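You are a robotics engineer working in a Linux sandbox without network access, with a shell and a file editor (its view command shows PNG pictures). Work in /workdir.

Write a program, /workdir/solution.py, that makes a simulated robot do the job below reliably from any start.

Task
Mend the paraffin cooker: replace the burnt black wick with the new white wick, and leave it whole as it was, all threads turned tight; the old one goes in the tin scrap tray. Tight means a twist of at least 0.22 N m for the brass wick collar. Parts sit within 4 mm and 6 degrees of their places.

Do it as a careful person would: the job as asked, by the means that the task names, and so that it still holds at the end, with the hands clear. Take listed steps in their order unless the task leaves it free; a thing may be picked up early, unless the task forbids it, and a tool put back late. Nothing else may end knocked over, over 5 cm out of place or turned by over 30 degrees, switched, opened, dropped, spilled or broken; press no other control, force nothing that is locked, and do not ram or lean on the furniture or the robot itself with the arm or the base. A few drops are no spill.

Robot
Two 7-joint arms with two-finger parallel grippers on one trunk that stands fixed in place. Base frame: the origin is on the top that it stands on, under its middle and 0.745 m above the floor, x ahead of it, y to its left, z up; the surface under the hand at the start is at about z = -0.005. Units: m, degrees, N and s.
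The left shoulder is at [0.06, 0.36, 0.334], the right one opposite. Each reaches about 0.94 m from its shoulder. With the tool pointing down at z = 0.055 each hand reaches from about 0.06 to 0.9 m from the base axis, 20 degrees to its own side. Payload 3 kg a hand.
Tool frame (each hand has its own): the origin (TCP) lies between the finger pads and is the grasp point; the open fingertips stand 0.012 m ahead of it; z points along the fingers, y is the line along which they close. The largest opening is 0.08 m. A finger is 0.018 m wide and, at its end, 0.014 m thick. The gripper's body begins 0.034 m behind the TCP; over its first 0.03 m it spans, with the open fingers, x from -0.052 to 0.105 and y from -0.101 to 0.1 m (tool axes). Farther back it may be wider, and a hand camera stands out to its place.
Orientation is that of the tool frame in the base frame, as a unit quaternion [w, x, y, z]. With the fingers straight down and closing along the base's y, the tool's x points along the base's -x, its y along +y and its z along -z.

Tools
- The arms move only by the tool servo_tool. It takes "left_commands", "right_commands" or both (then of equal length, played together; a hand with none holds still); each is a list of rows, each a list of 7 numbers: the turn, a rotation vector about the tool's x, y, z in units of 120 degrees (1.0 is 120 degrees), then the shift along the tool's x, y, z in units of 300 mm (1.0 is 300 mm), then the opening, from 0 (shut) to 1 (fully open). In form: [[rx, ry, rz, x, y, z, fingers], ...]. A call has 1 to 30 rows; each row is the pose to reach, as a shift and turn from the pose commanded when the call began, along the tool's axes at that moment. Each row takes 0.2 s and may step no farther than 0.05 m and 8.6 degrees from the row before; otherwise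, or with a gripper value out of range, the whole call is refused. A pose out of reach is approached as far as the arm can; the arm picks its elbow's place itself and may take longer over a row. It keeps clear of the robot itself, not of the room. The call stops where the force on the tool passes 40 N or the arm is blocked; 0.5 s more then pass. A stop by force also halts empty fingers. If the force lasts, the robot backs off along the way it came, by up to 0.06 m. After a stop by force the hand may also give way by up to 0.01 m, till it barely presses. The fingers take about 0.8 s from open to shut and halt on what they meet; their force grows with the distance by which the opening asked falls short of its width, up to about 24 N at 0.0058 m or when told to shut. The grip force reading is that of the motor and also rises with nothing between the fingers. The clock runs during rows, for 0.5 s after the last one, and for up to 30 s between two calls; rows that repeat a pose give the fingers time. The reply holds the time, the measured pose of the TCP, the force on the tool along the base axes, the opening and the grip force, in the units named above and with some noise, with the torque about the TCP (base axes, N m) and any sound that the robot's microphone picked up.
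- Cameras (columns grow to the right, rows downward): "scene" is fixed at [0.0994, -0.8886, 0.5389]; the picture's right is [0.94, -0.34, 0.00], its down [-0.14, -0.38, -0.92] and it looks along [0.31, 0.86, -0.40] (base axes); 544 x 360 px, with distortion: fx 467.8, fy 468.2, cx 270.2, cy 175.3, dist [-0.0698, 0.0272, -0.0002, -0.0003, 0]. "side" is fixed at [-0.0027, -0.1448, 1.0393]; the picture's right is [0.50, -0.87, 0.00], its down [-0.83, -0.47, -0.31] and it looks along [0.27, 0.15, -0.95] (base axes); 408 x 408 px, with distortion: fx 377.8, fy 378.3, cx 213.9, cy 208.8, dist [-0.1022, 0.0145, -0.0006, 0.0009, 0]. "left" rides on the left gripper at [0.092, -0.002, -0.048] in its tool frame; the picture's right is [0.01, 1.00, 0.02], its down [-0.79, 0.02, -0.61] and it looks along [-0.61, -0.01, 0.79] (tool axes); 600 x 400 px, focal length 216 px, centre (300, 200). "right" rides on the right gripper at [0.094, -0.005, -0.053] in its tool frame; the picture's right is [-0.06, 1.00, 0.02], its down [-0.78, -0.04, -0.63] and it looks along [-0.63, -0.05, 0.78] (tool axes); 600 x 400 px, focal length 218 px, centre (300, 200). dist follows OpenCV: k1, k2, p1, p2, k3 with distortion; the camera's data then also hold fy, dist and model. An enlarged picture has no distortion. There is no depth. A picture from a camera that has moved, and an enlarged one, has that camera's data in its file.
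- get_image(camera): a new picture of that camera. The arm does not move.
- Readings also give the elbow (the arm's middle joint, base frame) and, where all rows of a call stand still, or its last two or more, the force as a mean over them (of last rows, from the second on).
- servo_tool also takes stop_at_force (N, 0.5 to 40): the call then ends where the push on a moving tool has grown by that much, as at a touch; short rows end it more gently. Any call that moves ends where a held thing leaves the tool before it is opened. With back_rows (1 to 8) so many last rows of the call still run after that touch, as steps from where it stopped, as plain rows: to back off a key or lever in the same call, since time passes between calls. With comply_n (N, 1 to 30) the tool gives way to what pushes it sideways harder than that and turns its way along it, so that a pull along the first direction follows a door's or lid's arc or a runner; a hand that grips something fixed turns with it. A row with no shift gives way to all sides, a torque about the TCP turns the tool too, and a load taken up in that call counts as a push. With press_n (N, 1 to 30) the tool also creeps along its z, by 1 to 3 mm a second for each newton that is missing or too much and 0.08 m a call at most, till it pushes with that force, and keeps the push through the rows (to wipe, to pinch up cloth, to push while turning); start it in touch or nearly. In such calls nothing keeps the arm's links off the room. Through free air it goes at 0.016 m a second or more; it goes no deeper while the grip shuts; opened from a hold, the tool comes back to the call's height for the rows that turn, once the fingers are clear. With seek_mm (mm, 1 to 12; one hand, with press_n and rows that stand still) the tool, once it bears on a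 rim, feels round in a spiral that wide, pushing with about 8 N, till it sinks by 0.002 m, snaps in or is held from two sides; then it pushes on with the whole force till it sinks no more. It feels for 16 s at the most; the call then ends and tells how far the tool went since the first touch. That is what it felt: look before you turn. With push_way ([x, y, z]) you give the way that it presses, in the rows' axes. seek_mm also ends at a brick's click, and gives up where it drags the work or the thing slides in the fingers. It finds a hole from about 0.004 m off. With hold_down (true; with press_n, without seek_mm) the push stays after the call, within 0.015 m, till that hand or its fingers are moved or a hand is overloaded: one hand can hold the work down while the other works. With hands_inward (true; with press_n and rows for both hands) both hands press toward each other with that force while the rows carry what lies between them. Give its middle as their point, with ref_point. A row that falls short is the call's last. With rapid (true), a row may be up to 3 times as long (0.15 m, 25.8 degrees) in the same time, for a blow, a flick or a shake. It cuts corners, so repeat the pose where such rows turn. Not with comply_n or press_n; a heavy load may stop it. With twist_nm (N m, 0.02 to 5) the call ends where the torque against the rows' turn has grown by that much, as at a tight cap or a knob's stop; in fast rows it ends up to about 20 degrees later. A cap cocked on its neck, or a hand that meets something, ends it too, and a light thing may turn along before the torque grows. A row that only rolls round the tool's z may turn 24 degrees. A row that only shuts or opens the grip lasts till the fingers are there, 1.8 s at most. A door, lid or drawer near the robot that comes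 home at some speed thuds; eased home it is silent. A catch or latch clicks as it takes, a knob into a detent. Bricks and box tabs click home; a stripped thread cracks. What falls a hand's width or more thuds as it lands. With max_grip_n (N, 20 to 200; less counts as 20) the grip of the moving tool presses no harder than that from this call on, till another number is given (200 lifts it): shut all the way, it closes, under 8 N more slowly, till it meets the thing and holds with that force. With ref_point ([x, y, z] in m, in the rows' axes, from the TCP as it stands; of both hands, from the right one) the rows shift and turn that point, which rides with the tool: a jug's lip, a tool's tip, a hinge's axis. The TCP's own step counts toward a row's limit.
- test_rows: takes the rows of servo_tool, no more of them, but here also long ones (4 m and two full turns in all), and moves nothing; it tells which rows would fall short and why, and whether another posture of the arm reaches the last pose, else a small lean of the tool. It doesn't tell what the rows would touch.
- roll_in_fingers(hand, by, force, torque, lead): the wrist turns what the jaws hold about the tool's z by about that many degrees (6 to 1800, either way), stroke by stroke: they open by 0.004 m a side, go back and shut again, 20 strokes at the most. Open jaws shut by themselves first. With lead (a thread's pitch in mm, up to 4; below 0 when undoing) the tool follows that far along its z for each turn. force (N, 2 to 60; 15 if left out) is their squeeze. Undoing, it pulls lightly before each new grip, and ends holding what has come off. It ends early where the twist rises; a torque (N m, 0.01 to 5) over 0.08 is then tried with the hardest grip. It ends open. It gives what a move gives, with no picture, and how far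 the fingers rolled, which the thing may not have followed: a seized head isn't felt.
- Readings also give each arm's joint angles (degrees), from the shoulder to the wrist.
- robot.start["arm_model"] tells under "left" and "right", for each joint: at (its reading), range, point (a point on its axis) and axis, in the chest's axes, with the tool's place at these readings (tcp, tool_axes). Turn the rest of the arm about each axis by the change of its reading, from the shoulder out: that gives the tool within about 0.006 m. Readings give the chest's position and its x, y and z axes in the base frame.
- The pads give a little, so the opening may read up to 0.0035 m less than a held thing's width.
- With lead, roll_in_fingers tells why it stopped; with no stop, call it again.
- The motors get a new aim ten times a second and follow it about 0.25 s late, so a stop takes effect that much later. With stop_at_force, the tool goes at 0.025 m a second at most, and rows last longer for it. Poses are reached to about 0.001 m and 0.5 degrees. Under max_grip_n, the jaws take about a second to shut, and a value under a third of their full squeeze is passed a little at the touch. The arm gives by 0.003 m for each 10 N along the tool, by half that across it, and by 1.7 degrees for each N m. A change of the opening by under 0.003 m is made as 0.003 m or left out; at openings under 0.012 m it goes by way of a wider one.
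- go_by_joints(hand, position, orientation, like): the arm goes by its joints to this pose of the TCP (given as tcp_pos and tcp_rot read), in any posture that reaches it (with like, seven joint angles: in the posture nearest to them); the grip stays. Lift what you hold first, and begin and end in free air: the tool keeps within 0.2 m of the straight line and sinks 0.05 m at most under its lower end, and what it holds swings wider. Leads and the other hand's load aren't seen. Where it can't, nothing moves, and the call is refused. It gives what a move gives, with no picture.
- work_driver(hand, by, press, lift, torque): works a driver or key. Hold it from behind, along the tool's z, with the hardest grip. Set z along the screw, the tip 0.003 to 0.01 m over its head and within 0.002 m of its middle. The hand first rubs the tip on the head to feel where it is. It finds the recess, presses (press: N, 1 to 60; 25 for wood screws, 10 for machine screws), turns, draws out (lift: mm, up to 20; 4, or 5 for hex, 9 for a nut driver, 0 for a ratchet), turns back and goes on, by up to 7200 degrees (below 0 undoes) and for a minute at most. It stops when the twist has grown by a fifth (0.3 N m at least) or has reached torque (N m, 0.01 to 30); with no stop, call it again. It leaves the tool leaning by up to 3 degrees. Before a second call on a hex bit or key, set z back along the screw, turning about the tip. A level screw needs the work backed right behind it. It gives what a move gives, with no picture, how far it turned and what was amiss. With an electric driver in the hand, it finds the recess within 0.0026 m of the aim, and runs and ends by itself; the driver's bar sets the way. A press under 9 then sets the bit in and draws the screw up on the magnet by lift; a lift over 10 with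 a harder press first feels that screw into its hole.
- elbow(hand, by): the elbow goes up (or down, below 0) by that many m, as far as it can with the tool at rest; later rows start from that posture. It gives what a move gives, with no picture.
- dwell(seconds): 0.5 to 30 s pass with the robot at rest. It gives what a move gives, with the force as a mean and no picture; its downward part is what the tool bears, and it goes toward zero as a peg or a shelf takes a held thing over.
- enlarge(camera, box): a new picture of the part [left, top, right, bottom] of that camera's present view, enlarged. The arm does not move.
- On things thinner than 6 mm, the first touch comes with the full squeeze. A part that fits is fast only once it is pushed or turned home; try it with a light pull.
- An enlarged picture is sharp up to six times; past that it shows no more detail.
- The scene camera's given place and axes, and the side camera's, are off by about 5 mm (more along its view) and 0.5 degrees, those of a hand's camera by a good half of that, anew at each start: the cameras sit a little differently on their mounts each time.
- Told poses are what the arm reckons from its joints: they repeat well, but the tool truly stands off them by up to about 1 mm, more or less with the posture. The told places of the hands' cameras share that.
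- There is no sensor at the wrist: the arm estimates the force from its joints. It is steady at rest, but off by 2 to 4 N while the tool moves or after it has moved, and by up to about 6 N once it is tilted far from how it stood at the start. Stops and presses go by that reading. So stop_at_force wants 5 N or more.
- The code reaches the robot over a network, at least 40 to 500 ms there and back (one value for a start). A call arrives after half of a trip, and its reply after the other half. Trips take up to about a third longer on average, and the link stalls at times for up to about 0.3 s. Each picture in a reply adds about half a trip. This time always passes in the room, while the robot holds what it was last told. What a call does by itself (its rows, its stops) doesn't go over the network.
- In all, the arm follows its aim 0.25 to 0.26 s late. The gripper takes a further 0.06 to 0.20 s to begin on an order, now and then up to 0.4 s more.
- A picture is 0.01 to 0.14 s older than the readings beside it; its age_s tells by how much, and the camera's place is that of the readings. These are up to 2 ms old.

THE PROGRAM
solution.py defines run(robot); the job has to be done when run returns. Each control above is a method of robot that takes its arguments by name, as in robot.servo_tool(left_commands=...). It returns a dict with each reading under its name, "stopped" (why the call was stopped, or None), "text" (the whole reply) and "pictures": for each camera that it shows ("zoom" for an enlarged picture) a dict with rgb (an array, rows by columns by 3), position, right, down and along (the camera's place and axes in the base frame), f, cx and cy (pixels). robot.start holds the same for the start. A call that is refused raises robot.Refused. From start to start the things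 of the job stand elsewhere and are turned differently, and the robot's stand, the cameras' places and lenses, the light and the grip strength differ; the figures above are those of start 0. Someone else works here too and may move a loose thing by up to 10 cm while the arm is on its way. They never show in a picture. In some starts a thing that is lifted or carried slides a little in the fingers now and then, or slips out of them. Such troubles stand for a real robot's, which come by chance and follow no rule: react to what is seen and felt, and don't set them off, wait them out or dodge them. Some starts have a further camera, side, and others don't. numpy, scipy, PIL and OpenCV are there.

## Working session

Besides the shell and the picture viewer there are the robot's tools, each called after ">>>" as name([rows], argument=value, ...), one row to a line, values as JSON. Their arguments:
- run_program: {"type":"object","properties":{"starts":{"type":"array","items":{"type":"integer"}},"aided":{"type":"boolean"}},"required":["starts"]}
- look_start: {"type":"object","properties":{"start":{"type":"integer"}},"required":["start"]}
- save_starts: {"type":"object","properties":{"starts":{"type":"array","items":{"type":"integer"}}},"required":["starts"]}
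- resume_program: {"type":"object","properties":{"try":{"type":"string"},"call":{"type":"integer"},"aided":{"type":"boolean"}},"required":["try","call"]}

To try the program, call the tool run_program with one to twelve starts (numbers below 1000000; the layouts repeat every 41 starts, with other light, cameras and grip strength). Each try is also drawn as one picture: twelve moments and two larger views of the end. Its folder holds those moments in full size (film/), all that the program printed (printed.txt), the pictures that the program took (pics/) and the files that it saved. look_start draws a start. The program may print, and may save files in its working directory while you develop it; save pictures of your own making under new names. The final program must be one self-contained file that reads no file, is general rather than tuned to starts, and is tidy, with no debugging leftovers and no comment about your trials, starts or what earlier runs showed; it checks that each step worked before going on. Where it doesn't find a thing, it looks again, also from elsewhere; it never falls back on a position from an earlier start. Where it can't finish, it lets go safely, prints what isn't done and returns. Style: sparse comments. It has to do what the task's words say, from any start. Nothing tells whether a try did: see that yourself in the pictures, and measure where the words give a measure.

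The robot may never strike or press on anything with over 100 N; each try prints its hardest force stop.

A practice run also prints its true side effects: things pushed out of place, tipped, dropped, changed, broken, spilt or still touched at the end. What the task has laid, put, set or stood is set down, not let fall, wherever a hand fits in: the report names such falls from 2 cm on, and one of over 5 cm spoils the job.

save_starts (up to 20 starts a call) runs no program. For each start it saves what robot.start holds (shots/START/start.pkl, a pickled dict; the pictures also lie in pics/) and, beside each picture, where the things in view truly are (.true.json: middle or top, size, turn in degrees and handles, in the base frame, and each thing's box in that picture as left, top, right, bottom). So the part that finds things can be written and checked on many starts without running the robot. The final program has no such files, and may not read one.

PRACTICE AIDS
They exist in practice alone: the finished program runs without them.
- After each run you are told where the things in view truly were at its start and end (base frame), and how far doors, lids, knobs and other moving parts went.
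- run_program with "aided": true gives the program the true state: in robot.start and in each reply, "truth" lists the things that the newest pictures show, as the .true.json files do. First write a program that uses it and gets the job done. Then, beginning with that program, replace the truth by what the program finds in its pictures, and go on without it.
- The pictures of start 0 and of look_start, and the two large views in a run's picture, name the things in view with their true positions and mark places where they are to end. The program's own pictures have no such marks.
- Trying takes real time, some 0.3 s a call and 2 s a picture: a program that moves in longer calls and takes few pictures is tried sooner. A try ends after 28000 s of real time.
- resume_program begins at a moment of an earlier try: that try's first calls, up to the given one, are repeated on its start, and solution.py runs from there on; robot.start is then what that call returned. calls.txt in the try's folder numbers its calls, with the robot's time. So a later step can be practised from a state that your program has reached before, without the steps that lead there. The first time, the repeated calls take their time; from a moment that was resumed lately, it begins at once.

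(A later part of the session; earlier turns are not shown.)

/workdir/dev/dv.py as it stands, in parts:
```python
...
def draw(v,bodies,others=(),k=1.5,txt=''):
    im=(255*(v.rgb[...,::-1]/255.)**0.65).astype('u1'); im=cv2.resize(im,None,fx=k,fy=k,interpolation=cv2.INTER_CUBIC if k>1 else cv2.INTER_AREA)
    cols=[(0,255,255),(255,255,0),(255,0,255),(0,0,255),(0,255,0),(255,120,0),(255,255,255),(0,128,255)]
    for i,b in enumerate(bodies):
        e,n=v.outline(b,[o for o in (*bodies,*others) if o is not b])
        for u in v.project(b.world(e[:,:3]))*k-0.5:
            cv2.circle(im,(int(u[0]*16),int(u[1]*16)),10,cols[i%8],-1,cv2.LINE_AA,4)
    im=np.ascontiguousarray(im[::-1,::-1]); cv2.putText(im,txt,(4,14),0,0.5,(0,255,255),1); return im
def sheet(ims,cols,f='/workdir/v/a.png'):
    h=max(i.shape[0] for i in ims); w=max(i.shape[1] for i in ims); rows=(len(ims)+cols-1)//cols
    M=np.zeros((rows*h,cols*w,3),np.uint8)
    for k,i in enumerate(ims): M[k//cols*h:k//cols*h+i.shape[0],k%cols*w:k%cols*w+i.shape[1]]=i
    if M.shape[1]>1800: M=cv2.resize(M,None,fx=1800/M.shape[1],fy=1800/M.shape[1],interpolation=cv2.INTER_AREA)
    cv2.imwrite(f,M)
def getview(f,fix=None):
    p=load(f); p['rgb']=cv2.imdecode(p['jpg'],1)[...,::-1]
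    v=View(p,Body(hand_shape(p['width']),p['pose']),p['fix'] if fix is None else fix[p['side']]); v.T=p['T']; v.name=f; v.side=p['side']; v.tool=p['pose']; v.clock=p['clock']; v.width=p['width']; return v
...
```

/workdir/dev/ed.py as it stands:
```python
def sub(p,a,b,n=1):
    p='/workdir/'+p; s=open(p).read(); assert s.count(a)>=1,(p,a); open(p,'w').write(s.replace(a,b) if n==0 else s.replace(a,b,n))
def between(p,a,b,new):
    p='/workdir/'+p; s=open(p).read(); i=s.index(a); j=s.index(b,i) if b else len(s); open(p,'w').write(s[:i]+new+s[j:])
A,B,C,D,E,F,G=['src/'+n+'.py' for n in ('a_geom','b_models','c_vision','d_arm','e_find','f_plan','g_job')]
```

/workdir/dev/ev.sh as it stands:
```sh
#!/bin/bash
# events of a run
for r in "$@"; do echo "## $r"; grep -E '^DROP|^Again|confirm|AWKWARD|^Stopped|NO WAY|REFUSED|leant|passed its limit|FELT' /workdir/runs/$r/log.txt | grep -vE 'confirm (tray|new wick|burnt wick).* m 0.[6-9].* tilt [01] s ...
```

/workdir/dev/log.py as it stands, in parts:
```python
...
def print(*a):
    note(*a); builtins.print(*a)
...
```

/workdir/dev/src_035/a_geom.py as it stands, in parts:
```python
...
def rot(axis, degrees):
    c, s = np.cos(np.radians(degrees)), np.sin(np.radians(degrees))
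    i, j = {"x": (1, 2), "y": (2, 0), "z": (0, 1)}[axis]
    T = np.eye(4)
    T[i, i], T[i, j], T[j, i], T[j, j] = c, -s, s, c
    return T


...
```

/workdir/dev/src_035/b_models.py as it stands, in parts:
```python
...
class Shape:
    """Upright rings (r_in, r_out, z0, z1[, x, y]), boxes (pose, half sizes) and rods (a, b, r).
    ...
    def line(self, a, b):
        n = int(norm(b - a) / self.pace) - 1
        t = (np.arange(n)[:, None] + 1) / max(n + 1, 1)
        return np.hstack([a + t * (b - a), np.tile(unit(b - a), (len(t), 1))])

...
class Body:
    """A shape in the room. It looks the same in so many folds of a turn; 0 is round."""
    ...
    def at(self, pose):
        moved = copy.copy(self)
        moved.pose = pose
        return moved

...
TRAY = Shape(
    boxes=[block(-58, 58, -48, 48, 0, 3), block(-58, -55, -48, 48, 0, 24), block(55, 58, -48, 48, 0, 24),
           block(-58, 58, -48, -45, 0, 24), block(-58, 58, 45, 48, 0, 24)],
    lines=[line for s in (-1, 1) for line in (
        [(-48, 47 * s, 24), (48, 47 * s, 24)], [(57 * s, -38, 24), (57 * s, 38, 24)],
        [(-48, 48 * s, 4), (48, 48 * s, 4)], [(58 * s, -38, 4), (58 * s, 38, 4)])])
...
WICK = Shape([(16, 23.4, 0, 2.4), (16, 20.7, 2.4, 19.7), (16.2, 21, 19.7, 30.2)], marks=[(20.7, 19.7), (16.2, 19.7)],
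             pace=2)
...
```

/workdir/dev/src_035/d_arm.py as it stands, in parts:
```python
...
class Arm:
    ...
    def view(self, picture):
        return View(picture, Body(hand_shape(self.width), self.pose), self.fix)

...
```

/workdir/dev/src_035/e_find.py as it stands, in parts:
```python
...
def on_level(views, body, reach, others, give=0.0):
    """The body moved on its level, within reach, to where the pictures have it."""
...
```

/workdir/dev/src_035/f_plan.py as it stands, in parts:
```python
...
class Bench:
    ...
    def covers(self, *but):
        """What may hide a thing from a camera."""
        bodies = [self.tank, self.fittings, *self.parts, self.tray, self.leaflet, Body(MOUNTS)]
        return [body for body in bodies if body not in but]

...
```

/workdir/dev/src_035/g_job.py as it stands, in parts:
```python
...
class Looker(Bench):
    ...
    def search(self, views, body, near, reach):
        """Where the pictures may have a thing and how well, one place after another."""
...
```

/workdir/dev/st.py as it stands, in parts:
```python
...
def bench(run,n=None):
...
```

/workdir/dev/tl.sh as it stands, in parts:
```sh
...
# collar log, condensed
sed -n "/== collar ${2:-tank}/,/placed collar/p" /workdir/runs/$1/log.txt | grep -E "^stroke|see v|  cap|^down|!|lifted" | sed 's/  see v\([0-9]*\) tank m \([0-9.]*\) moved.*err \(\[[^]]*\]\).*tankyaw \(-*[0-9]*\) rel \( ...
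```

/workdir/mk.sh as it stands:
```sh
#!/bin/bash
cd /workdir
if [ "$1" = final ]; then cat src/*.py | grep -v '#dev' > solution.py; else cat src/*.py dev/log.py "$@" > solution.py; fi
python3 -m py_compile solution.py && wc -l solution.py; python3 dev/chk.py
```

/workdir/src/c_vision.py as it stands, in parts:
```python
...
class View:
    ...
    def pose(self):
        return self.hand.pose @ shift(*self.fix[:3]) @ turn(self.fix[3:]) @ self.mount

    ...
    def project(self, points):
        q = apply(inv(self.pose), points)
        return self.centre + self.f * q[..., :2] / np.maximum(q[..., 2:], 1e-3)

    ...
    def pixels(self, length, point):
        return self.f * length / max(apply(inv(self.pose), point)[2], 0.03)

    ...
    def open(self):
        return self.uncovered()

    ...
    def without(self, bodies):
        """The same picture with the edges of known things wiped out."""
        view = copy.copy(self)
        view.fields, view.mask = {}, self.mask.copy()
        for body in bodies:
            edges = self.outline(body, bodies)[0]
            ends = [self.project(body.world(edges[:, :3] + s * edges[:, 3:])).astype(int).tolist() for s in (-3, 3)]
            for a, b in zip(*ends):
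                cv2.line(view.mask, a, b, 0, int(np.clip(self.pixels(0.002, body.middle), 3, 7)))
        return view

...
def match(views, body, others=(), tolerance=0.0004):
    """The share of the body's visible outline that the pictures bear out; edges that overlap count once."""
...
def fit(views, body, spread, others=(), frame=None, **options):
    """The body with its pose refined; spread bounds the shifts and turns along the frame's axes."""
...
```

```bash
cd /workdir/dev && export OMP_NUM_THREADS=1 && cat > t20.py <<'E'
from tp import *
import re,collections,dv
dv.searched=lambda *a: None
def mk(r,z): return Shape([(r, 23.4, 0, 2.4), (r, 20.7, 2.4, 19.7), (16.2, 21, 19.7, 30.2)], marks=[(20.7, 19.7), (16.2, 19.7),(r,19.7),(16.2,z)],pace=2)
S=[WICK]+[mk(r,z) for r,z in ((17.3,15.5),(17.3,16.2),(17.3,17),(17,16.2),(17.6,16.2))]
R=collections.defaultdict(list)
for run in ['034_start%d'%k for k in range(124,136)]:
    for l in open('/workdir/runs/%s/log.txt'%run):
        m=re.match(r'  see v(\d+) (.*wick) m ([-\d.]+) moved',l)
        if not m or float(m[3])<0.35: continue
        n=int(m[1]); b=bench(run,n); v=getview('/workdir/runs/%s/v%03d.pkl'%(run,n))
        p=[p for p in b.parts if p.name==m[2]][0]; o=b.covers(p); f=on_level([v],p,0.012,o)
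        R[m[2]].append([match([v],Body(s,f.pose,f.scale),o) for s in S])
for k in R: print(k,np.mean(R[k],0))
run='035_start136'
for n,c in ((91,[.452,-.02,.013]),(100,[.421,.18,.019]),(112,[.384,.145,.019]),(160,[.384,.145,.019]),(189,[.384,.145,.019])):
    b=bench(run,n+2); p=b.wick; o=b.covers(p)
    vs=[getview('/workdir/runs/%s/v%03d.pkl'%(run,k)) for k in range(n,n+3)]
    m,f=next(x for x in b.search(vs,p,np.array(c),0.03) if x[0]>0.5)
    print(n,np.array([match(vs,fit(vs,Body(s,f.pose,f.scale),[.002]*3+[2]*3,o),o) for s in S]))
E
timeout 550 python3 t20.py
```

```text
burnt wick [0.797  0.7346 0.7456 0.7588 0.7578 0.7364]
new wick [0.9018 0.8216 0.8426 0.8643 0.8561 0.8285]
91 [0.8186 0.8046 0.8102 0.8217 0.8009 0.7703]
100 [0.6708 0.6571 0.6578 0.6608 0.6662 0.6569]
112 [0.6035 0.5986 0.5987 0.6076 0.5986 0.589 ]
160 [0.7106 0.7133 0.7145 0.7176 0.7125 0.7059]
189 [0.671  0.6699 0.6699 0.6699 0.6659 0.6706]
```

```bash
cd /workdir/dev && export OMP_NUM_THREADS=1 && cat > e13.py <<'E'
from ed import *
sub(C,'''            for a, b in zip(*ends):
                cv2.line(view.mask, a, b, 0, int(np.clip(self.pixels(0.002, body.middle), 3, 7)))
''','''            width = self.pixels(0.002, body.middle)
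            for a, b in zip(*ends):
                cv2.line(view.mask, a, b, 0, int(max(3.5 * width if body.shape is TRAY else min(width, 7), 3)))
''')
E
python3 e13.py; sed -i "s/^for run,name,ns in .*/for run,name,ns in (('035_start136','new wick',(173,219)),):/" t17.py; (timeout 550 python3 t17.py; timeout 400 python3 tp.py 1 7) > /tmp/a0 2>&1 & (timeout 560 python3 tp.py 0 5 > /tmp/a1 2>&1); wait; cat /tmp/a0 /tmp/a1
```

```text
136 new wick 173 0.28 95.1 [168.9 199.8  20.7] [187.5 200.3  20.7] 98 24
136 new wick 219 0.48 94.3 [102.7 162.4  20.7] [107.2 187.6  20.7] 98 14
136 new wick 219 0.46 94.3 [102.6 161.9  20.7] [107.2 187.6  20.7] 98 22
True right 54.999999999999986
1 rrrlrll [18, 8, 11, 16, 10, 19] 14s inn L_90L_90R>0 201s
8 rlrlrll [23, 10, 18, 8, 16, 18] 12s 83s
0 rrrrrlr [20, 15, 13, 18, 15, 15] 15s inn R_90L>0 cas r_0r>0 219s
5 llrrrlr [13, 15, 25, 20, 20, 15] 15s cas r_0r>0,r_0r>0 147s
10 rrrrrll [26, 10, 12, 16, 14, 20] 12s 94s
```

```bash
cd /workdir && ./mk.sh
```

```text
2043 solution.py
```

>>> run_program(starts=[146,147,148,149,150,151,152,153,154,155,156,157], aided=true)

```text
start 146: the program ran to its end; ended at 1405 s after 760 calls; force stops 0; side effects: none; picture: runs/036_start146/film.png
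truly, at the start (base frame, m): green paraffin cooker tank middle [0.225, -0.116, 0.037], turned -85.0 degrees; new white wick middle [0.175, 0.052, 0.007], turned -142.0 degrees; flanged outer sleeve middle [0.225, -0.116, 0.099], turned -85.0 degrees; orange burner casing middle [0.225, -0.116, 0.1], turned -85.0 degrees; flame spreader middle [0.225, -0.116, 0.142], turned -85.0 degrees; black pot stand middle [0.225, -0.116, 0.108], turned -85.0 degrees; brass wick collar middle [0.225, -0.116, 0.054], turned -85.0 degrees; tin scrap tray top [0.26, 0.096, -0.004], turned -70.0 degrees; paraffin cooker leaflet middle [0.488, -0.246, 0.118], turned -89.0 degrees; tin scrap tray middle [0.26, 0.096, 0.004], turned -70.0 degrees
truly, at the end (base frame, m): green paraffin cooker tank middle [0.224, -0.112, 0.037], turned -95.0 degrees; new white wick middle [0.224, -0.112, 0.064], turned -163.0 degrees; flanged outer sleeve middle [0.224, -0.112, 0.099], turned -102.0 degrees; orange burner casing middle [0.224, -0.112, 0.1], turned -95.0 degrees; flame spreader middle [0.224, -0.112, 0.142], turned -94.0 degrees; black pot stand middle [0.224, -0.112, 0.108], turned -95.0 degrees; brass wick collar middle [0.224, -0.112, 0.054], turned 36.0 degrees; burnt black wick middle [0.261, 0.098, 0.011], turned -71.0 degrees; tin scrap tray top [0.26, 0.096, -0.004], turned -70.0 degrees

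start 147: the program ran to its end; ended at 2106 s after 938 calls; force stops 0; side effects: none; picture: runs/036_start147/film.png
truly, at the start (base frame, m): green paraffin cooker tank middle [0.208, -0.176, 0.035], turned -69.0 degrees; new white wick middle [0.192, 0.125, 0.006], turned -112.0 degrees; flanged outer sleeve middle [0.208, -0.176, 0.097], turned -69.0 degrees; orange burner casing middle [0.208, -0.176, 0.098], turned -69.0 degrees; flame spreader middle [0.208, -0.176, 0.139], turned -69.0 degrees; black pot stand middle [0.208, -0.176, 0.105], turned -69.0 degrees; tin scrap tray top [0.287, 0.231, -0.006], turned -99.0 degrees; paraffin cooker leaflet middle [0.524, -0.079, 0.127], turned -99.0 degrees
truly, at the end (base frame, m): green paraffin cooker tank middle [0.203, -0.174, 0.035], turned -53.0 degrees; new white wick middle [0.203, -0.173, 0.062], turned 180.0 degrees; flanged outer sleeve middle [0.202, -0.174, 0.097], turned 28.0 degrees; orange burner casing middle [0.202, -0.174, 0.098], turned 104.0 degrees; flame spreader middle [0.201, -0.174, 0.139], turned -76.0 degrees; black pot stand middle [0.202, -0.174, 0.105], turned -76.0 degrees; brass wick collar middle [0.203, -0.174, 0.052], turned 137.0 degrees; burnt black wick middle [0.288, 0.23, 0.009], turned -122.0 degrees; tin scrap tray top [0.287, 0.231, -0.006], turned -99.0 degrees

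start 148: the program ran to its end; ended at 1415 s after 737 calls; force stops 0; side effects: none; picture: runs/036_start148/film.png
truly, at the start (base frame, m): green paraffin cooker tank middle [0.253, -0.113, 0.04], turned -120.0 degrees; new white wick middle [0.282, 0.192, 0.009], turned -68.0 degrees; flanged outer sleeve middle [0.253, -0.113, 0.105], turned -120.0 degrees; orange burner casing middle [0.253, -0.113, 0.106], turned -120.0 degrees; flame spreader middle [0.253, -0.113, 0.149], turned -120.0 degrees; black pot stand middle [0.253, -0.113, 0.114], turned -120.0 degrees; brass wick collar middle [0.253, -0.113, 0.058], turned -120.0 degrees; tin scrap tray top [0.156, 0.158, -0.004], turned -26.0 degrees; paraffin cooker leaflet middle [0.555, -0.001, 0.124], turned -92.0 degrees
truly, at the end (base frame, m): green paraffin cooker tank middle [0.243, -0.109, 0.04], turned -135.0 degrees; new white wick middle [0.242, -0.109, 0.069], turned -38.0 degrees; flanged outer sleeve middle [0.243, -0.109, 0.105], turned -133.0 degrees; orange burner casing middle [0.243, -0.109, 0.106], turned -134.0 degrees; flame spreader middle [0.243, -0.109, 0.149], turned -136.0 degrees; black pot stand middle [0.242, -0.109, 0.114], turned -135.0 degrees; brass wick collar middle [0.243, -0.109, 0.058], turned -39.0 degrees; burnt black wick middle [0.157, 0.159, 0.012], turned -138.0 degrees; tin scrap tray top [0.156, 0.158, -0.004], turned -26.0 degrees

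start 149: the program ran to its end; ended at 1517 s after 716 calls; force stops 0; side effects: none; picture: runs/036_start149/film.png
truly, at the start (base frame, m): green paraffin cooker tank middle [0.202, -0.154, 0.042], turned -98.0 degrees; new white wick middle [0.18, 0.042, 0.012], turned -67.0 degrees; flanged outer sleeve middle [0.202, -0.154, 0.104], turned -98.0 degrees; orange burner casing middle [0.202, -0.154, 0.105], turned -98.0 degrees; flame spreader middle [0.202, -0.154, 0.147], turned -98.0 degrees; black pot stand middle [0.202, -0.154, 0.113], turned -98.0 degrees; brass wick collar middle [0.202, -0.154, 0.059], turned -98.0 degrees; tin scrap tray top [0.235, 0.163, 0.001], turned 11.0 degrees; paraffin cooker leaflet middle [0.567, -0.027, 0.122], turned -73.0 degrees
truly, at the end (base frame, m): green paraffin cooker tank middle [0.197, -0.151, 0.042], turned -108.0 degrees; new white wick middle [0.197, -0.152, 0.069], turned -11.0 degrees; narrow inner sleeve middle [0.197, -0.152, 0.11], turned -108.0 degrees; flanged outer sleeve middle [0.197, -0.152, 0.104], turned -109.0 degrees; orange burner casing middle [0.197, -0.152, 0.105], turned -108.0 degrees; flame spreader middle [0.198, -0.151, 0.147], turned -109.0 degrees; black pot stand middle [0.198, -0.152, 0.113], turned -108.0 degrees; brass wick collar middle [0.197, -0.151, 0.059], turned -6.0 degrees; burnt black wick middle [0.235, 0.163, 0.016], turned -155.0 degrees; tin scrap tray top [0.235, 0.163, 0.001], turned 11.0 degrees

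start 150: the program ran to its end; ended at 1476 s after 783 calls; force stops 0; side effects: none; picture: runs/036_start150/film.png
truly, at the start (base frame, m): green paraffin cooker tank middle [0.295, -0.097, 0.04], turned -98.0 degrees; new white wick middle [0.286, 0.055, 0.011], turned 23.0 degrees; flanged outer sleeve middle [0.295, -0.097, 0.101], turned -98.0 degrees; orange burner casing middle [0.295, -0.097, 0.102], turned -98.0 degrees; flame spreader middle [0.295, -0.097, 0.142], turned -98.0 degrees; black pot stand middle [0.295, -0.097, 0.109], turned -98.0 degrees; brass wick collar middle [0.295, -0.097, 0.057], turned -98.0 degrees; tin scrap tray top [0.33, 0.2, 0.0], turned 72.0 degrees; paraffin cooker leaflet middle [0.598, 0.035, 0.127], turned -70.0 degrees; tin scrap tray middle [0.33, 0.2, 0.008], turned 72.0 degrees
truly, at the end (base frame, m): green paraffin cooker tank middle [0.292, -0.092, 0.04], turned -97.0 degrees; new white wick middle [0.292, -0.091, 0.067], turned 15.0 degrees; narrow inner sleeve middle [0.291, -0.092, 0.106], turned -97.0 degrees; flanged outer sleeve middle [0.291, -0.092, 0.101], turned -102.0 degrees; orange burner casing middle [0.292, -0.091, 0.102], turned -97.0 degrees; flame spreader middle [0.291, -0.092, 0.142], turned -97.0 degrees; black pot stand middle [0.292, -0.091, 0.109], turned -97.0 degrees; brass wick collar middle [0.292, -0.092, 0.057], turned -146.0 degrees; burnt black wick middle [0.333, 0.202, 0.015], turned -108.0 degrees; tin scrap tray top [0.33, 0.2, 0.0], turned 72.0 degrees

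start 151: the program ran to its end; ended at 1409 s after 712 calls; force stops 1, the hardest at 40 N; side effects: none; picture: runs/036_start151/film.png
truly, at the start (base frame, m): green paraffin cooker tank middle [0.268, -0.195, 0.043], turned -131.0 degrees; new white wick middle [0.366, 0.102, 0.014], turned -21.0 degrees; flanged outer sleeve middle [0.268, -0.195, 0.104], turned -131.0 degrees; orange burner casing middle [0.268, -0.195, 0.105], turned -131.0 degrees; flame spreader middle [0.268, -0.195, 0.146], turned -131.0 degrees; black pot stand middle [0.268, -0.195, 0.112], turned -131.0 degrees; brass wick collar middle [0.268, -0.195, 0.059], turned -131.0 degrees; tin scrap tray top [0.25, 0.2, 0.002], turned -116.0 degrees; paraffin cooker leaflet middle [0.602, -0.144, 0.137], turned -97.0 degrees
truly, at the end (base frame, m): green paraffin cooker tank middle [0.259, -0.195, 0.043], turned -141.0 degrees; new white wick middle [0.259, -0.195, 0.07], turned -56.0 degrees; narrow inner sleeve middle [0.258, -0.195, 0.109], turned -140.0 degrees; flanged outer sleeve middle [0.259, -0.195, 0.104], turned -145.0 degrees; orange burner casing middle [0.259, -0.195, 0.105], turned -140.0 degrees; flame spreader middle [0.258, -0.195, 0.146], turned -139.0 degrees; black pot stand middle [0.259, -0.195, 0.112], turned -140.0 degrees; brass wick collar middle [0.259, -0.195, 0.059], turned -147.0 degrees; burnt black wick middle [0.249, 0.2, 0.017], turned 169.0 degrees; tin scrap tray top [0.25, 0.2, 0.002], turned -116.0 degrees

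start 152: the program ran to its end; ended at 2422 s after 1287 calls; force stops 1, the hardest at 40 N; side effects: none; picture: runs/036_start152/film.png
truly, at the start (base frame, m): green paraffin cooker tank middle [0.346, -0.136, 0.043], turned -100.0 degrees; new white wick middle [0.182, -0.019, 0.013], turned -86.0 degrees; flanged outer sleeve middle [0.346, -0.136, 0.106], turned -100.0 degrees; orange burner casing middle [0.346, -0.136, 0.107], turned -100.0 degrees; flame spreader middle [0.346, -0.136, 0.149], turned -100.0 degrees; black pot stand middle [0.346, -0.136, 0.115], turned -100.0 degrees; brass wick collar middle [0.346, -0.136, 0.06], turned -100.0 degrees; tin scrap tray top [0.163, 0.189, 0.001], turned 36.0 degrees; paraffin cooker leaflet middle [0.583, -0.168, 0.135], turned -95.0 degrees
truly, at the end (base frame, m): green paraffin cooker tank middle [0.339, -0.138, 0.043], turned -99.0 degrees; new white wick middle [0.34, -0.138, 0.071], turned 74.0 degrees; flanged outer sleeve middle [0.339, -0.138, 0.106], turned -98.0 degrees; orange burner casing middle [0.339, -0.137, 0.107], turned -99.0 degrees; flame spreader middle [0.339, -0.138, 0.149], turned -99.0 degrees; black pot stand middle [0.339, -0.138, 0.115], turned -99.0 degrees; brass wick collar middle [0.339, -0.138, 0.06], turned 51.0 degrees; burnt black wick middle [0.168, 0.182, 0.017], turned 81.0 degrees; tin scrap tray top [0.163, 0.189, 0.001], turned 36.0 degrees

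start 153: the program ran to its end; ended at 1504 s after 688 calls; force stops 0; side effects: none; picture: runs/036_start153/film.png
truly, at the start (base frame, m): green paraffin cooker tank middle [0.235, -0.14, 0.04], turned -87.0 degrees; new white wick middle [0.216, 0.049, 0.008], turned 158.0 degrees; flanged outer sleeve middle [0.235, -0.14, 0.108], turned -87.0 degrees; orange burner casing middle [0.235, -0.14, 0.109], turned -87.0 degrees; flame spreader middle [0.235, -0.14, 0.155], turned -87.0 degrees; black pot stand middle [0.235, -0.14, 0.118], turned -87.0 degrees; tin scrap tray top [0.272, 0.171, -0.005], turned -175.0 degrees; paraffin cooker leaflet middle [0.544, -0.057, 0.12], turned -80.0 degrees; tin scrap tray middle [0.272, 0.171, 0.003], turned -175.0 degrees
truly, at the end (base frame, m): green paraffin cooker tank middle [0.226, -0.133, 0.04], turned -99.0 degrees; new white wick middle [0.226, -0.133, 0.07], turned 149.0 degrees; narrow inner sleeve middle [0.227, -0.133, 0.114], turned -104.0 degrees; flanged outer sleeve middle [0.227, -0.133, 0.108], turned -98.0 degrees; orange burner casing middle [0.227, -0.133, 0.109], turned -99.0 degrees; flame spreader middle [0.226, -0.134, 0.155], turned -99.0 degrees; black pot stand middle [0.227, -0.134, 0.118], turned -99.0 degrees; burnt black wick middle [0.274, 0.172, 0.012], turned -152.0 degrees; tin scrap tray top [0.272, 0.171, -0.005], turned -175.0 degrees

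start 154: the program ran to its end; ended at 1506 s after 726 calls; force stops 0; side effects: none; picture: runs/036_start154/film.png
truly, at the start (base frame, m): green paraffin cooker tank middle [0.331, -0.178, 0.046], turned -97.0 degrees; new white wick middle [0.235, 0.03, 0.015], turned -63.0 degrees; flanged outer sleeve middle [0.331, -0.178, 0.11], turned -97.0 degrees; orange burner casing middle [0.331, -0.178, 0.111], turned -97.0 degrees; flame spreader middle [0.331, -0.178, 0.154], turned -97.0 degrees; black pot stand middle [0.331, -0.178, 0.119], turned -97.0 degrees; brass wick collar middle [0.331, -0.178, 0.063], turned -97.0 degrees; tin scrap tray top [0.366, 0.185, 0.003], turned -27.0 degrees; paraffin cooker leaflet middle [0.66, 0.002, 0.142], turned -80.0 degrees; tin scrap tray middle [0.366, 0.185, 0.011], turned -27.0 degrees
truly, at the end (base frame, m): green paraffin cooker tank middle [0.326, -0.175, 0.046], turned -106.0 degrees; new white wick middle [0.326, -0.175, 0.074], turned -79.0 degrees; narrow inner sleeve middle [0.325, -0.175, 0.115], turned -106.0 degrees; flanged outer sleeve middle [0.326, -0.175, 0.11], turned -106.0 degrees; orange burner casing middle [0.326, -0.175, 0.111], turned -106.0 degrees; flame spreader middle [0.326, -0.175, 0.154], turned -108.0 degrees; black pot stand middle [0.326, -0.175, 0.119], turned -106.0 degrees; brass wick collar middle [0.326, -0.175, 0.063], turned -41.0 degrees; burnt black wick middle [0.366, 0.186, 0.019], turned -12.0 degrees; tin scrap tray top [0.366, 0.185, 0.003], turned -27.0 degrees

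start 155: the program ran to its end; ended at 1390 s after 661 calls; force stops 0; side effects: none; picture: runs/036_start155/film.png
truly, at the start (base frame, m): green paraffin cooker tank middle [0.255, -0.135, 0.04], turned -90.0 degrees; new white wick middle [0.218, 0.196, 0.008], turned 148.0 degrees; flanged outer sleeve middle [0.255, -0.135, 0.107], turned -90.0 degrees; orange burner casing middle [0.255, -0.135, 0.108], turned -90.0 degrees; flame spreader middle [0.255, -0.135, 0.153], turned -90.0 degrees; black pot stand middle [0.255, -0.135, 0.116], turned -90.0 degrees; brass wick collar middle [0.255, -0.135, 0.058], turned -90.0 degrees; tin scrap tray top [0.381, 0.103, -0.004], turned 149.0 degrees; paraffin cooker leaflet middle [0.559, -0.216, 0.115], turned -96.0 degrees; tin scrap tray middle [0.381, 0.103, 0.004], turned 149.0 degrees
truly, at the end (base frame, m): green paraffin cooker tank middle [0.251, -0.132, 0.04], turned -91.0 degrees; new white wick middle [0.251, -0.133, 0.07], turned 117.0 degrees; narrow inner sleeve middle [0.251, -0.132, 0.113], turned -92.0 degrees; flanged outer sleeve middle [0.251, -0.132, 0.107], turned -92.0 degrees; orange burner casing middle [0.251, -0.132, 0.108], turned -92.0 degrees; flame spreader middle [0.251, -0.131, 0.153], turned -95.0 degrees; black pot stand middle [0.251, -0.132, 0.116], turned -92.0 degrees; brass wick collar middle [0.251, -0.132, 0.058], turned -124.0 degrees; burnt black wick middle [0.381, 0.104, 0.012], turned -29.0 degrees; tin scrap tray top [0.381, 0.103, -0.004], turned 149.0 degrees

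start 156: the program ran to its end; ended at 1373 s after 654 calls; force stops 0; side effects: none; picture: runs/036_start156/film.png
truly, at the start (base frame, m): green paraffin cooker tank middle [0.301, -0.154, 0.041], turned -61.0 degrees; new white wick middle [0.23, 0.071, 0.011], turned -78.0 degrees; flanged outer sleeve middle [0.301, -0.154, 0.104], turned -61.0 degrees; orange burner casing middle [0.301, -0.154, 0.105], turned -61.0 degrees; flame spreader middle [0.301, -0.154, 0.146], turned -61.0 degrees; black pot stand middle [0.301, -0.154, 0.112], turned -61.0 degrees; brass wick collar middle [0.301, -0.154, 0.058], turned -61.0 degrees; tin scrap tray top [0.332, 0.249, -0.001], turned -111.0 degrees; paraffin cooker leaflet middle [0.612, -0.131, 0.132], turned -99.0 degrees
truly, at the end (base frame, m): green paraffin cooker tank middle [0.291, -0.148, 0.041], turned -64.0 degrees; new white wick middle [0.291, -0.148, 0.069], turned -81.0 degrees; flanged outer sleeve middle [0.29, -0.148, 0.104], turned -64.0 degrees; orange burner casing middle [0.29, -0.149, 0.104], turned -64.0 degrees; flame spreader middle [0.29, -0.149, 0.146], turned -63.0 degrees; black pot stand middle [0.291, -0.149, 0.112], turned -65.0 degrees; brass wick collar middle [0.291, -0.148, 0.058], turned 19.0 degrees; burnt black wick middle [0.332, 0.249, 0.015], turned -7.0 degrees; tin scrap tray top [0.332, 0.249, -0.001], turned -111.0 degrees

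start 157: the program ran to its end; ended at 1314 s after 676 calls; force stops 0; side effects: none; picture: runs/036_start157/film.png
truly, at the start (base frame, m): green paraffin cooker tank middle [0.306, -0.19, 0.041], turned -129.0 degrees; new white wick middle [0.163, 0.022, 0.009], turned -170.0 degrees; flanged outer sleeve middle [0.306, -0.19, 0.109], turned -129.0 degrees; orange burner casing middle [0.306, -0.19, 0.111], turned -129.0 degrees; flame spreader middle [0.306, -0.19, 0.156], turned -129.0 degrees; black pot stand middle [0.306, -0.19, 0.119], turned -129.0 degrees; brass wick collar middle [0.306, -0.19, 0.06], turned -129.0 degrees; tin scrap tray top [0.359, 0.205, -0.004], turned -66.0 degrees; paraffin cooker leaflet middle [0.662, -0.023, 0.134], turned -87.0 degrees; tin scrap tray middle [0.359, 0.205, 0.004], turned -66.0 degrees
truly, at the end (base frame, m): green paraffin cooker tank middle [0.303, -0.189, 0.041], turned -141.0 degrees; new white wick middle [0.303, -0.189, 0.071], turned 168.0 degrees; narrow inner sleeve middle [0.303, -0.189, 0.115], turned -142.0 degrees; flanged outer sleeve middle [0.303, -0.189, 0.109], turned -142.0 degrees; orange burner casing middle [0.303, -0.189, 0.11], turned -141.0 degrees; flame spreader middle [0.303, -0.189, 0.156], turned -142.0 degrees; black pot stand middle [0.303, -0.189, 0.119], turned -142.0 degrees; brass wick collar middle [0.303, -0.189, 0.06], turned -107.0 degrees; burnt black wick middle [0.36, 0.205, 0.013], turned 10.0 degrees; tin scrap tray top [0.359, 0.205, -0.004], turned -66.0 degrees
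```

```bash
cd /workdir && dev/ev.sh 036_start{146..157} | uniq | head -90
```

```text
## 036_start146
## 036_start147
Again casing Lost [] lower/go 321
 confirm casing v31 m 0.86 [ 337 -607 28.] tilt 90 err [0.2 0.3] z 18.4 yaw -0.2 tilt 90
== casing None right 45 [ 0.34 -0.62] AWKWARD 90 -> 0 103
NO WAY [ 0.4 -29.55 -0.26 6.21 4.58 44.57]
Again casing Again [] take/approach/go/balk 384
== casing None right 45 [ 0.34 -0.62] AWKWARD 90 -> 0 105
NO WAY [ 0.4 -29.55 -0.26 6.21 4.58 44.57]
Again casing Again [] take/approach/go/balk 384
== casing None right 45 [ 0.34 -0.62] AWKWARD 90 -> 0 110
NO WAY [ 0.43 -33.82 -0.24 173.36 -37.42 -38.75]
Again casing Again [] take/approach/go/balk 384
== casing None right 45 [ 0.34 -0.62] AWKWARD 90 -> 0 113
NO WAY [ 0.4 -29.55 -0.26 6.21 4.58 44.57]
Again casing Again [] take/approach/go/balk 384
== casing None right 45 [ 0.34 -0.62] AWKWARD 90 -> 0 118
NO WAY [ 0.43 -33.82 -0.24 173.36 -37.42 -38.75]
Again casing Again [] take/approach/go/balk 384
== casing None right 45 [ 0.34 -0.62] AWKWARD 90 -> 0 121
NO WAY [ 0.4 -29.55 -0.26 6.21 4.58 44.57]
Again casing Again [] take/approach/go/balk 384
== casing None right 45 [ 0.26 -0.66] AWKWARD 90 -> 0 124
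NO WAY [ 0.43 -33.82 -0.24 173.36 -37.42 -38.75]
Again casing Again [] take/approach/go/balk 384
== casing None right 45 [ 0.26 -0.66] AWKWARD 90 -> 0 127
NO WAY [ 0.43 -33.82 -0.24 173.36 -37.42 -38.75]
Again casing Again [] take/approach/go/balk 384
== casing None right 45 [ 0.26 -0.66] AWKWARD 90 -> 0 129
NO WAY [ 0.43 -33.82 -0.24 -6.64 37.42 38.75]
Again casing Again [] take/approach/go/balk 384
== casing None right 45 [ 0.26 -0.66] AWKWARD 90 -> 0 132
NO WAY [ 0.43 -33.82 -0.24 -6.64 37.42 38.75]
Again casing Again [] take/approach/go/balk 384
== casing None right 55 [ 0.214 -0.661] AWKWARD 90 -> 10 135
NO WAY [ 0.45 -38.91 -0.25 11.4 -11.55 34.21]
Again casing Again [] take/approach/go/balk 384
== casing None right 135 [ 0.187 -0.66 ] AWKWARD 90 -> 90 137
Again casing Again [] take/approach/creep/balk 439
== casing None right 130 [ 0.187 -0.66 ] AWKWARD 90 -> 90 140
Again casing Again ['casing'] take/approach/see 458
 confirm casing v39 m 0.89 [ 176 -686 28.] tilt 90 err [ 0.3 -0 ] z 12.0 yaw -0.3 tilt 90
== casing None right 30 [ 0.22 -0.66] AWKWARD 90 -> 0 175
Again outer sleeve Lost [] lower/go 624
 confirm outer sleeve v50 m 0.58 [536 229 23.] tilt 102 err [0.4 0.1] z 23.7 tilt 102
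== outer sleeve None right 60 [ 0.458 -0.466] AWKWARD 102 -> 10 219
Again outer sleeve Lost [] take/creep 749
 confirm outer sleeve v57 m 0.63 [531 220 22.] tilt 102 err [0.6 0.2] z 23.5 tilt 102
== outer sleeve None right 60 [ 0.458 -0.466] AWKWARD 102 -> 10 262
 confirm outer sleeve v66 m 0.75 [ 462 -464 25.] tilt 0 err [0.8 0.4] z 0.3 tilt 0
Again casing Lost [] lower/go 1872
 confirm casing v130 m 0.88 [ 228 -675 24.] tilt 0 err [0.6 0.6] z 0.7 yaw 0.1 tilt 0
## 036_start148
## 036_start149
Again collar Again ['collar'] take/approach/see 804
 confirm collar v65 m 0.86 [ 349 -326 6.] tilt 0 err [-0.3 -0.4] z -0.5 tilt 0
## 036_start150
Again outer sleeve Again ['outer sleeve'] take/approach/see 1184
 confirm outer sleeve v95 m 0.83 [ 429 -217 30.] tilt 0 err [ 0.8 -0.2] z 0.1 tilt 0
down flame spreader [ 1.246 -0.041 -1.352] 0.09 FELT
## 036_start151
 ! stopped in row 20 (left hand): the force on the tool passed its limit at 40 N (the readings are from after the stop)
## 036_start152
Again pot stand Lost [] take/creep 168
 confirm pot stand v23 m 0.67 [ 346 -138 114.] tilt 0 err [-0.1 -0.4] z 0.2 yaw 0.3 tilt 0
Again collar Lost [] take/creep 655
 confirm collar v61 m 0.94 [ 346 -137 65.] tilt 0 err [-0.6 -0 ] z -0.1 tilt 0
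 ! stopped in row 6 (left hand): the force on the tool passed its limit at 40 N (the readings are from after the stop)
Again collar Lost [] take/creep 1399
 confirm collar v107 m 0.94 [ 339 -140 65.] tilt 1 err [ 0 -0.6] z -0.2 tilt 0
## 036_start153
## 036_start154
Again collar Lost [] lower/go 613
 confirm collar v52 m 0.9 [395 -22 10.] tilt 0 err [0.2 0.2] z 0.3 tilt 0
## 036_start155
## 036_start156
## 036_start157
```

```bash
cd /workdir && grep -E '^cooker|^overview|^stroke|  cap [0-9]|see v.* tank|^==' runs/036_start147/log.txt | sed 's/moved.*err//' | cut -c1-130 | head -50
```

```text
overview 0.6 0.68
cooker 0.64 -22.4 -22.52 [np.float64(0.7408303974313286), np.float64(0.641068682461944), np.float64(0.5308567467830939)]
== pot stand None left 7 [0.32  0.025]  0 -> 0 54
  see v19 tank m 0.7  [0.8 0. ] z 1.0 yaw 22.9 tilt 0
== flame spreader None left 0 [ 0.32  -0.325]  0 -> 0 60
  see v23 tank m 0.75  [1.1 0.1] z 1.0 yaw 22.6 tilt 0
== casing None right 21 [ 0.145 -0.625]  0 -> 0 68
  see v27 tank m 0.79  [0.3 0.1] z 1.1 yaw 22.9 tilt 0
== casing None right 45 [ 0.34 -0.62] AWKWARD 90 -> 0 103
== casing None right 45 [ 0.34 -0.62] AWKWARD 90 -> 0 105
== casing None right 45 [ 0.34 -0.62] AWKWARD 90 -> 0 110
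== casing None right 45 [ 0.34 -0.62] AWKWARD 90 -> 0 113
== casing None right 45 [ 0.34 -0.62] AWKWARD 90 -> 0 118
== casing None right 45 [ 0.34 -0.62] AWKWARD 90 -> 0 121
== casing None right 45 [ 0.26 -0.66] AWKWARD 90 -> 0 124
== casing None right 45 [ 0.26 -0.66] AWKWARD 90 -> 0 127
== casing None right 45 [ 0.26 -0.66] AWKWARD 90 -> 0 129
== casing None right 45 [ 0.26 -0.66] AWKWARD 90 -> 0 132
== casing None right 55 [ 0.214 -0.661] AWKWARD 90 -> 10 135
== casing None right 135 [ 0.187 -0.66 ] AWKWARD 90 -> 90 137
== casing None right 130 [ 0.187 -0.66 ] AWKWARD 90 -> 90 140
== casing None right 30 [ 0.22 -0.66] AWKWARD 90 -> 0 175
== outer sleeve None left 0 [0.545 0.225]  0 -> 0 178
  see v46 tank m 0.73  [0.8 0.3] z 0.8 yaw 22.9 tilt 0 tankyaw -69 rel 0 cz [0.042, 0.062]
== outer sleeve None right 60 [ 0.458 -0.466] AWKWARD 102 -> 10 219
== outer sleeve None right 60 [ 0.458 -0.466] AWKWARD 102 -> 10 262
== inner sleeve None right 28 [ 0.345 -0.5  ]  0 -> 0 282
  see v69 tank m 0.8  [ 0.1 -0.3] z 1.2 yaw 22.7 tilt 0 tankyaw -69 rel 0 cz [0.042, 0.062]
== collar None left 0 [0.52 0.35]  0 -> 0 285
  see v73 tank m 0.74  [0.7 0.6] z 1.0 yaw 22.6 tilt 0 tankyaw -69 rel 0 cz [0.042, 0.062]
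stroke -20.0 11.88 None
  see v74 tank m 0.56  [ 1.6 -0.1] z 0.9 yaw 22.5 tilt 0 tankyaw -69 rel 20 cz [0.042, 0.062]
  cap 0.56 -68.09
stroke -40.0 0.0 None
  see v75 tank m 0.61  [1.9 0.4] z 0.8 yaw 1.4 tilt 0 tankyaw -69 rel 60 cz [0.042, 0.062]
  cap 0.56 -67.33
stroke -200.0 0.0 None
  see v76 tank m 0.8  [ 1.2 -0.5] z 1.2 yaw 0.1 tilt 0 tankyaw -68 rel -100 cz [0.043, 0.063]
  cap 0.58 -68.33
stroke -200.0 0.0 None
  see v77 tank m 0.8  [0.7 0.4] z 1.1 yaw -0.4 tilt 0 tankyaw -68 rel 100 cz [0.044, 0.064]
  cap 0.57 -68.22
stroke -200.0 0.0 None
  see v78 tank m 0.8  [0.5 0.1] z 1.3 yaw -0.1 tilt 0 tankyaw -68 rel -60 cz [0.045, 0.065]
  cap 0.6 -67.76
stroke -200.0 0.0 None
  see v79 tank m 0.81  [0.7 0. ] z 1.2 yaw 0.0 tilt 0 tankyaw -68 rel 140 cz [0.045, 0.065]
  cap 0.62 -67.93
stroke -200.0 0.0 None
  see v80 tank m 0.81  [ 0.6 -0.1] z 1.3 yaw 0.1 tilt 0 tankyaw -68 rel -19 cz [0.046, 0.066]
```

```bash
cd /workdir/dev && export OMP_NUM_THREADS=1 && cat > t21.py <<'E'
from tp import *
run='036_start147'
b=bench(run,19); vs=[getview('/workdir/runs/%s/v%03d.pkl'%(run,k),dict(left=b.arms[0].fix,right=b.arms[1].fix)) for k in range(7,13)]
o=b.covers(b.fittings)
for a in np.arange(-30,10,1.5): print(a,round(match(vs,b.fittings.at(b.tank.pose@rot('z',a)),o,0.001),2),end=' | ')
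f=b.fittings.at(b.tank.pose@rot('z',-22.8))
ims=[]
for v in vs:
    im=draw(v,[b.fittings,f],o,3.0); u=v.project(b.tank.middle)*3; h,w=im.shape[:2]; x,y=int(w-u[0]),int(h-u[1])
    ims.append(im[max(y-280,0):y+280,max(x-300,0):x+300])
sheet(ims,3)
E
python3 t21.py
```

```text
-30.0 -0.1 | -28.5 -0.06 | -27.0 0.0 | -25.5 0.1 | -24.0 0.24 | -22.5 0.33 | -21.0 0.26 | -19.5 0.1 | -18.0 0.01 | -16.5 -0.08 | -15.0 -0.12 | -13.5 -0.14 | -12.0 -0.1 | -10.5 -0.01 | -9.0 0.04 | -7.5 0.08 | -6.0 0.08 | -4.5 0.09 | -3.0 0.13 | -1.5 0.15 | 0.0 0.17 | 1.5 0.18 | 3.0 0.19 | 4.5 0.22 | 6.0 0.21 | 7.5 0.13 | 9.0 0.1 | 
```

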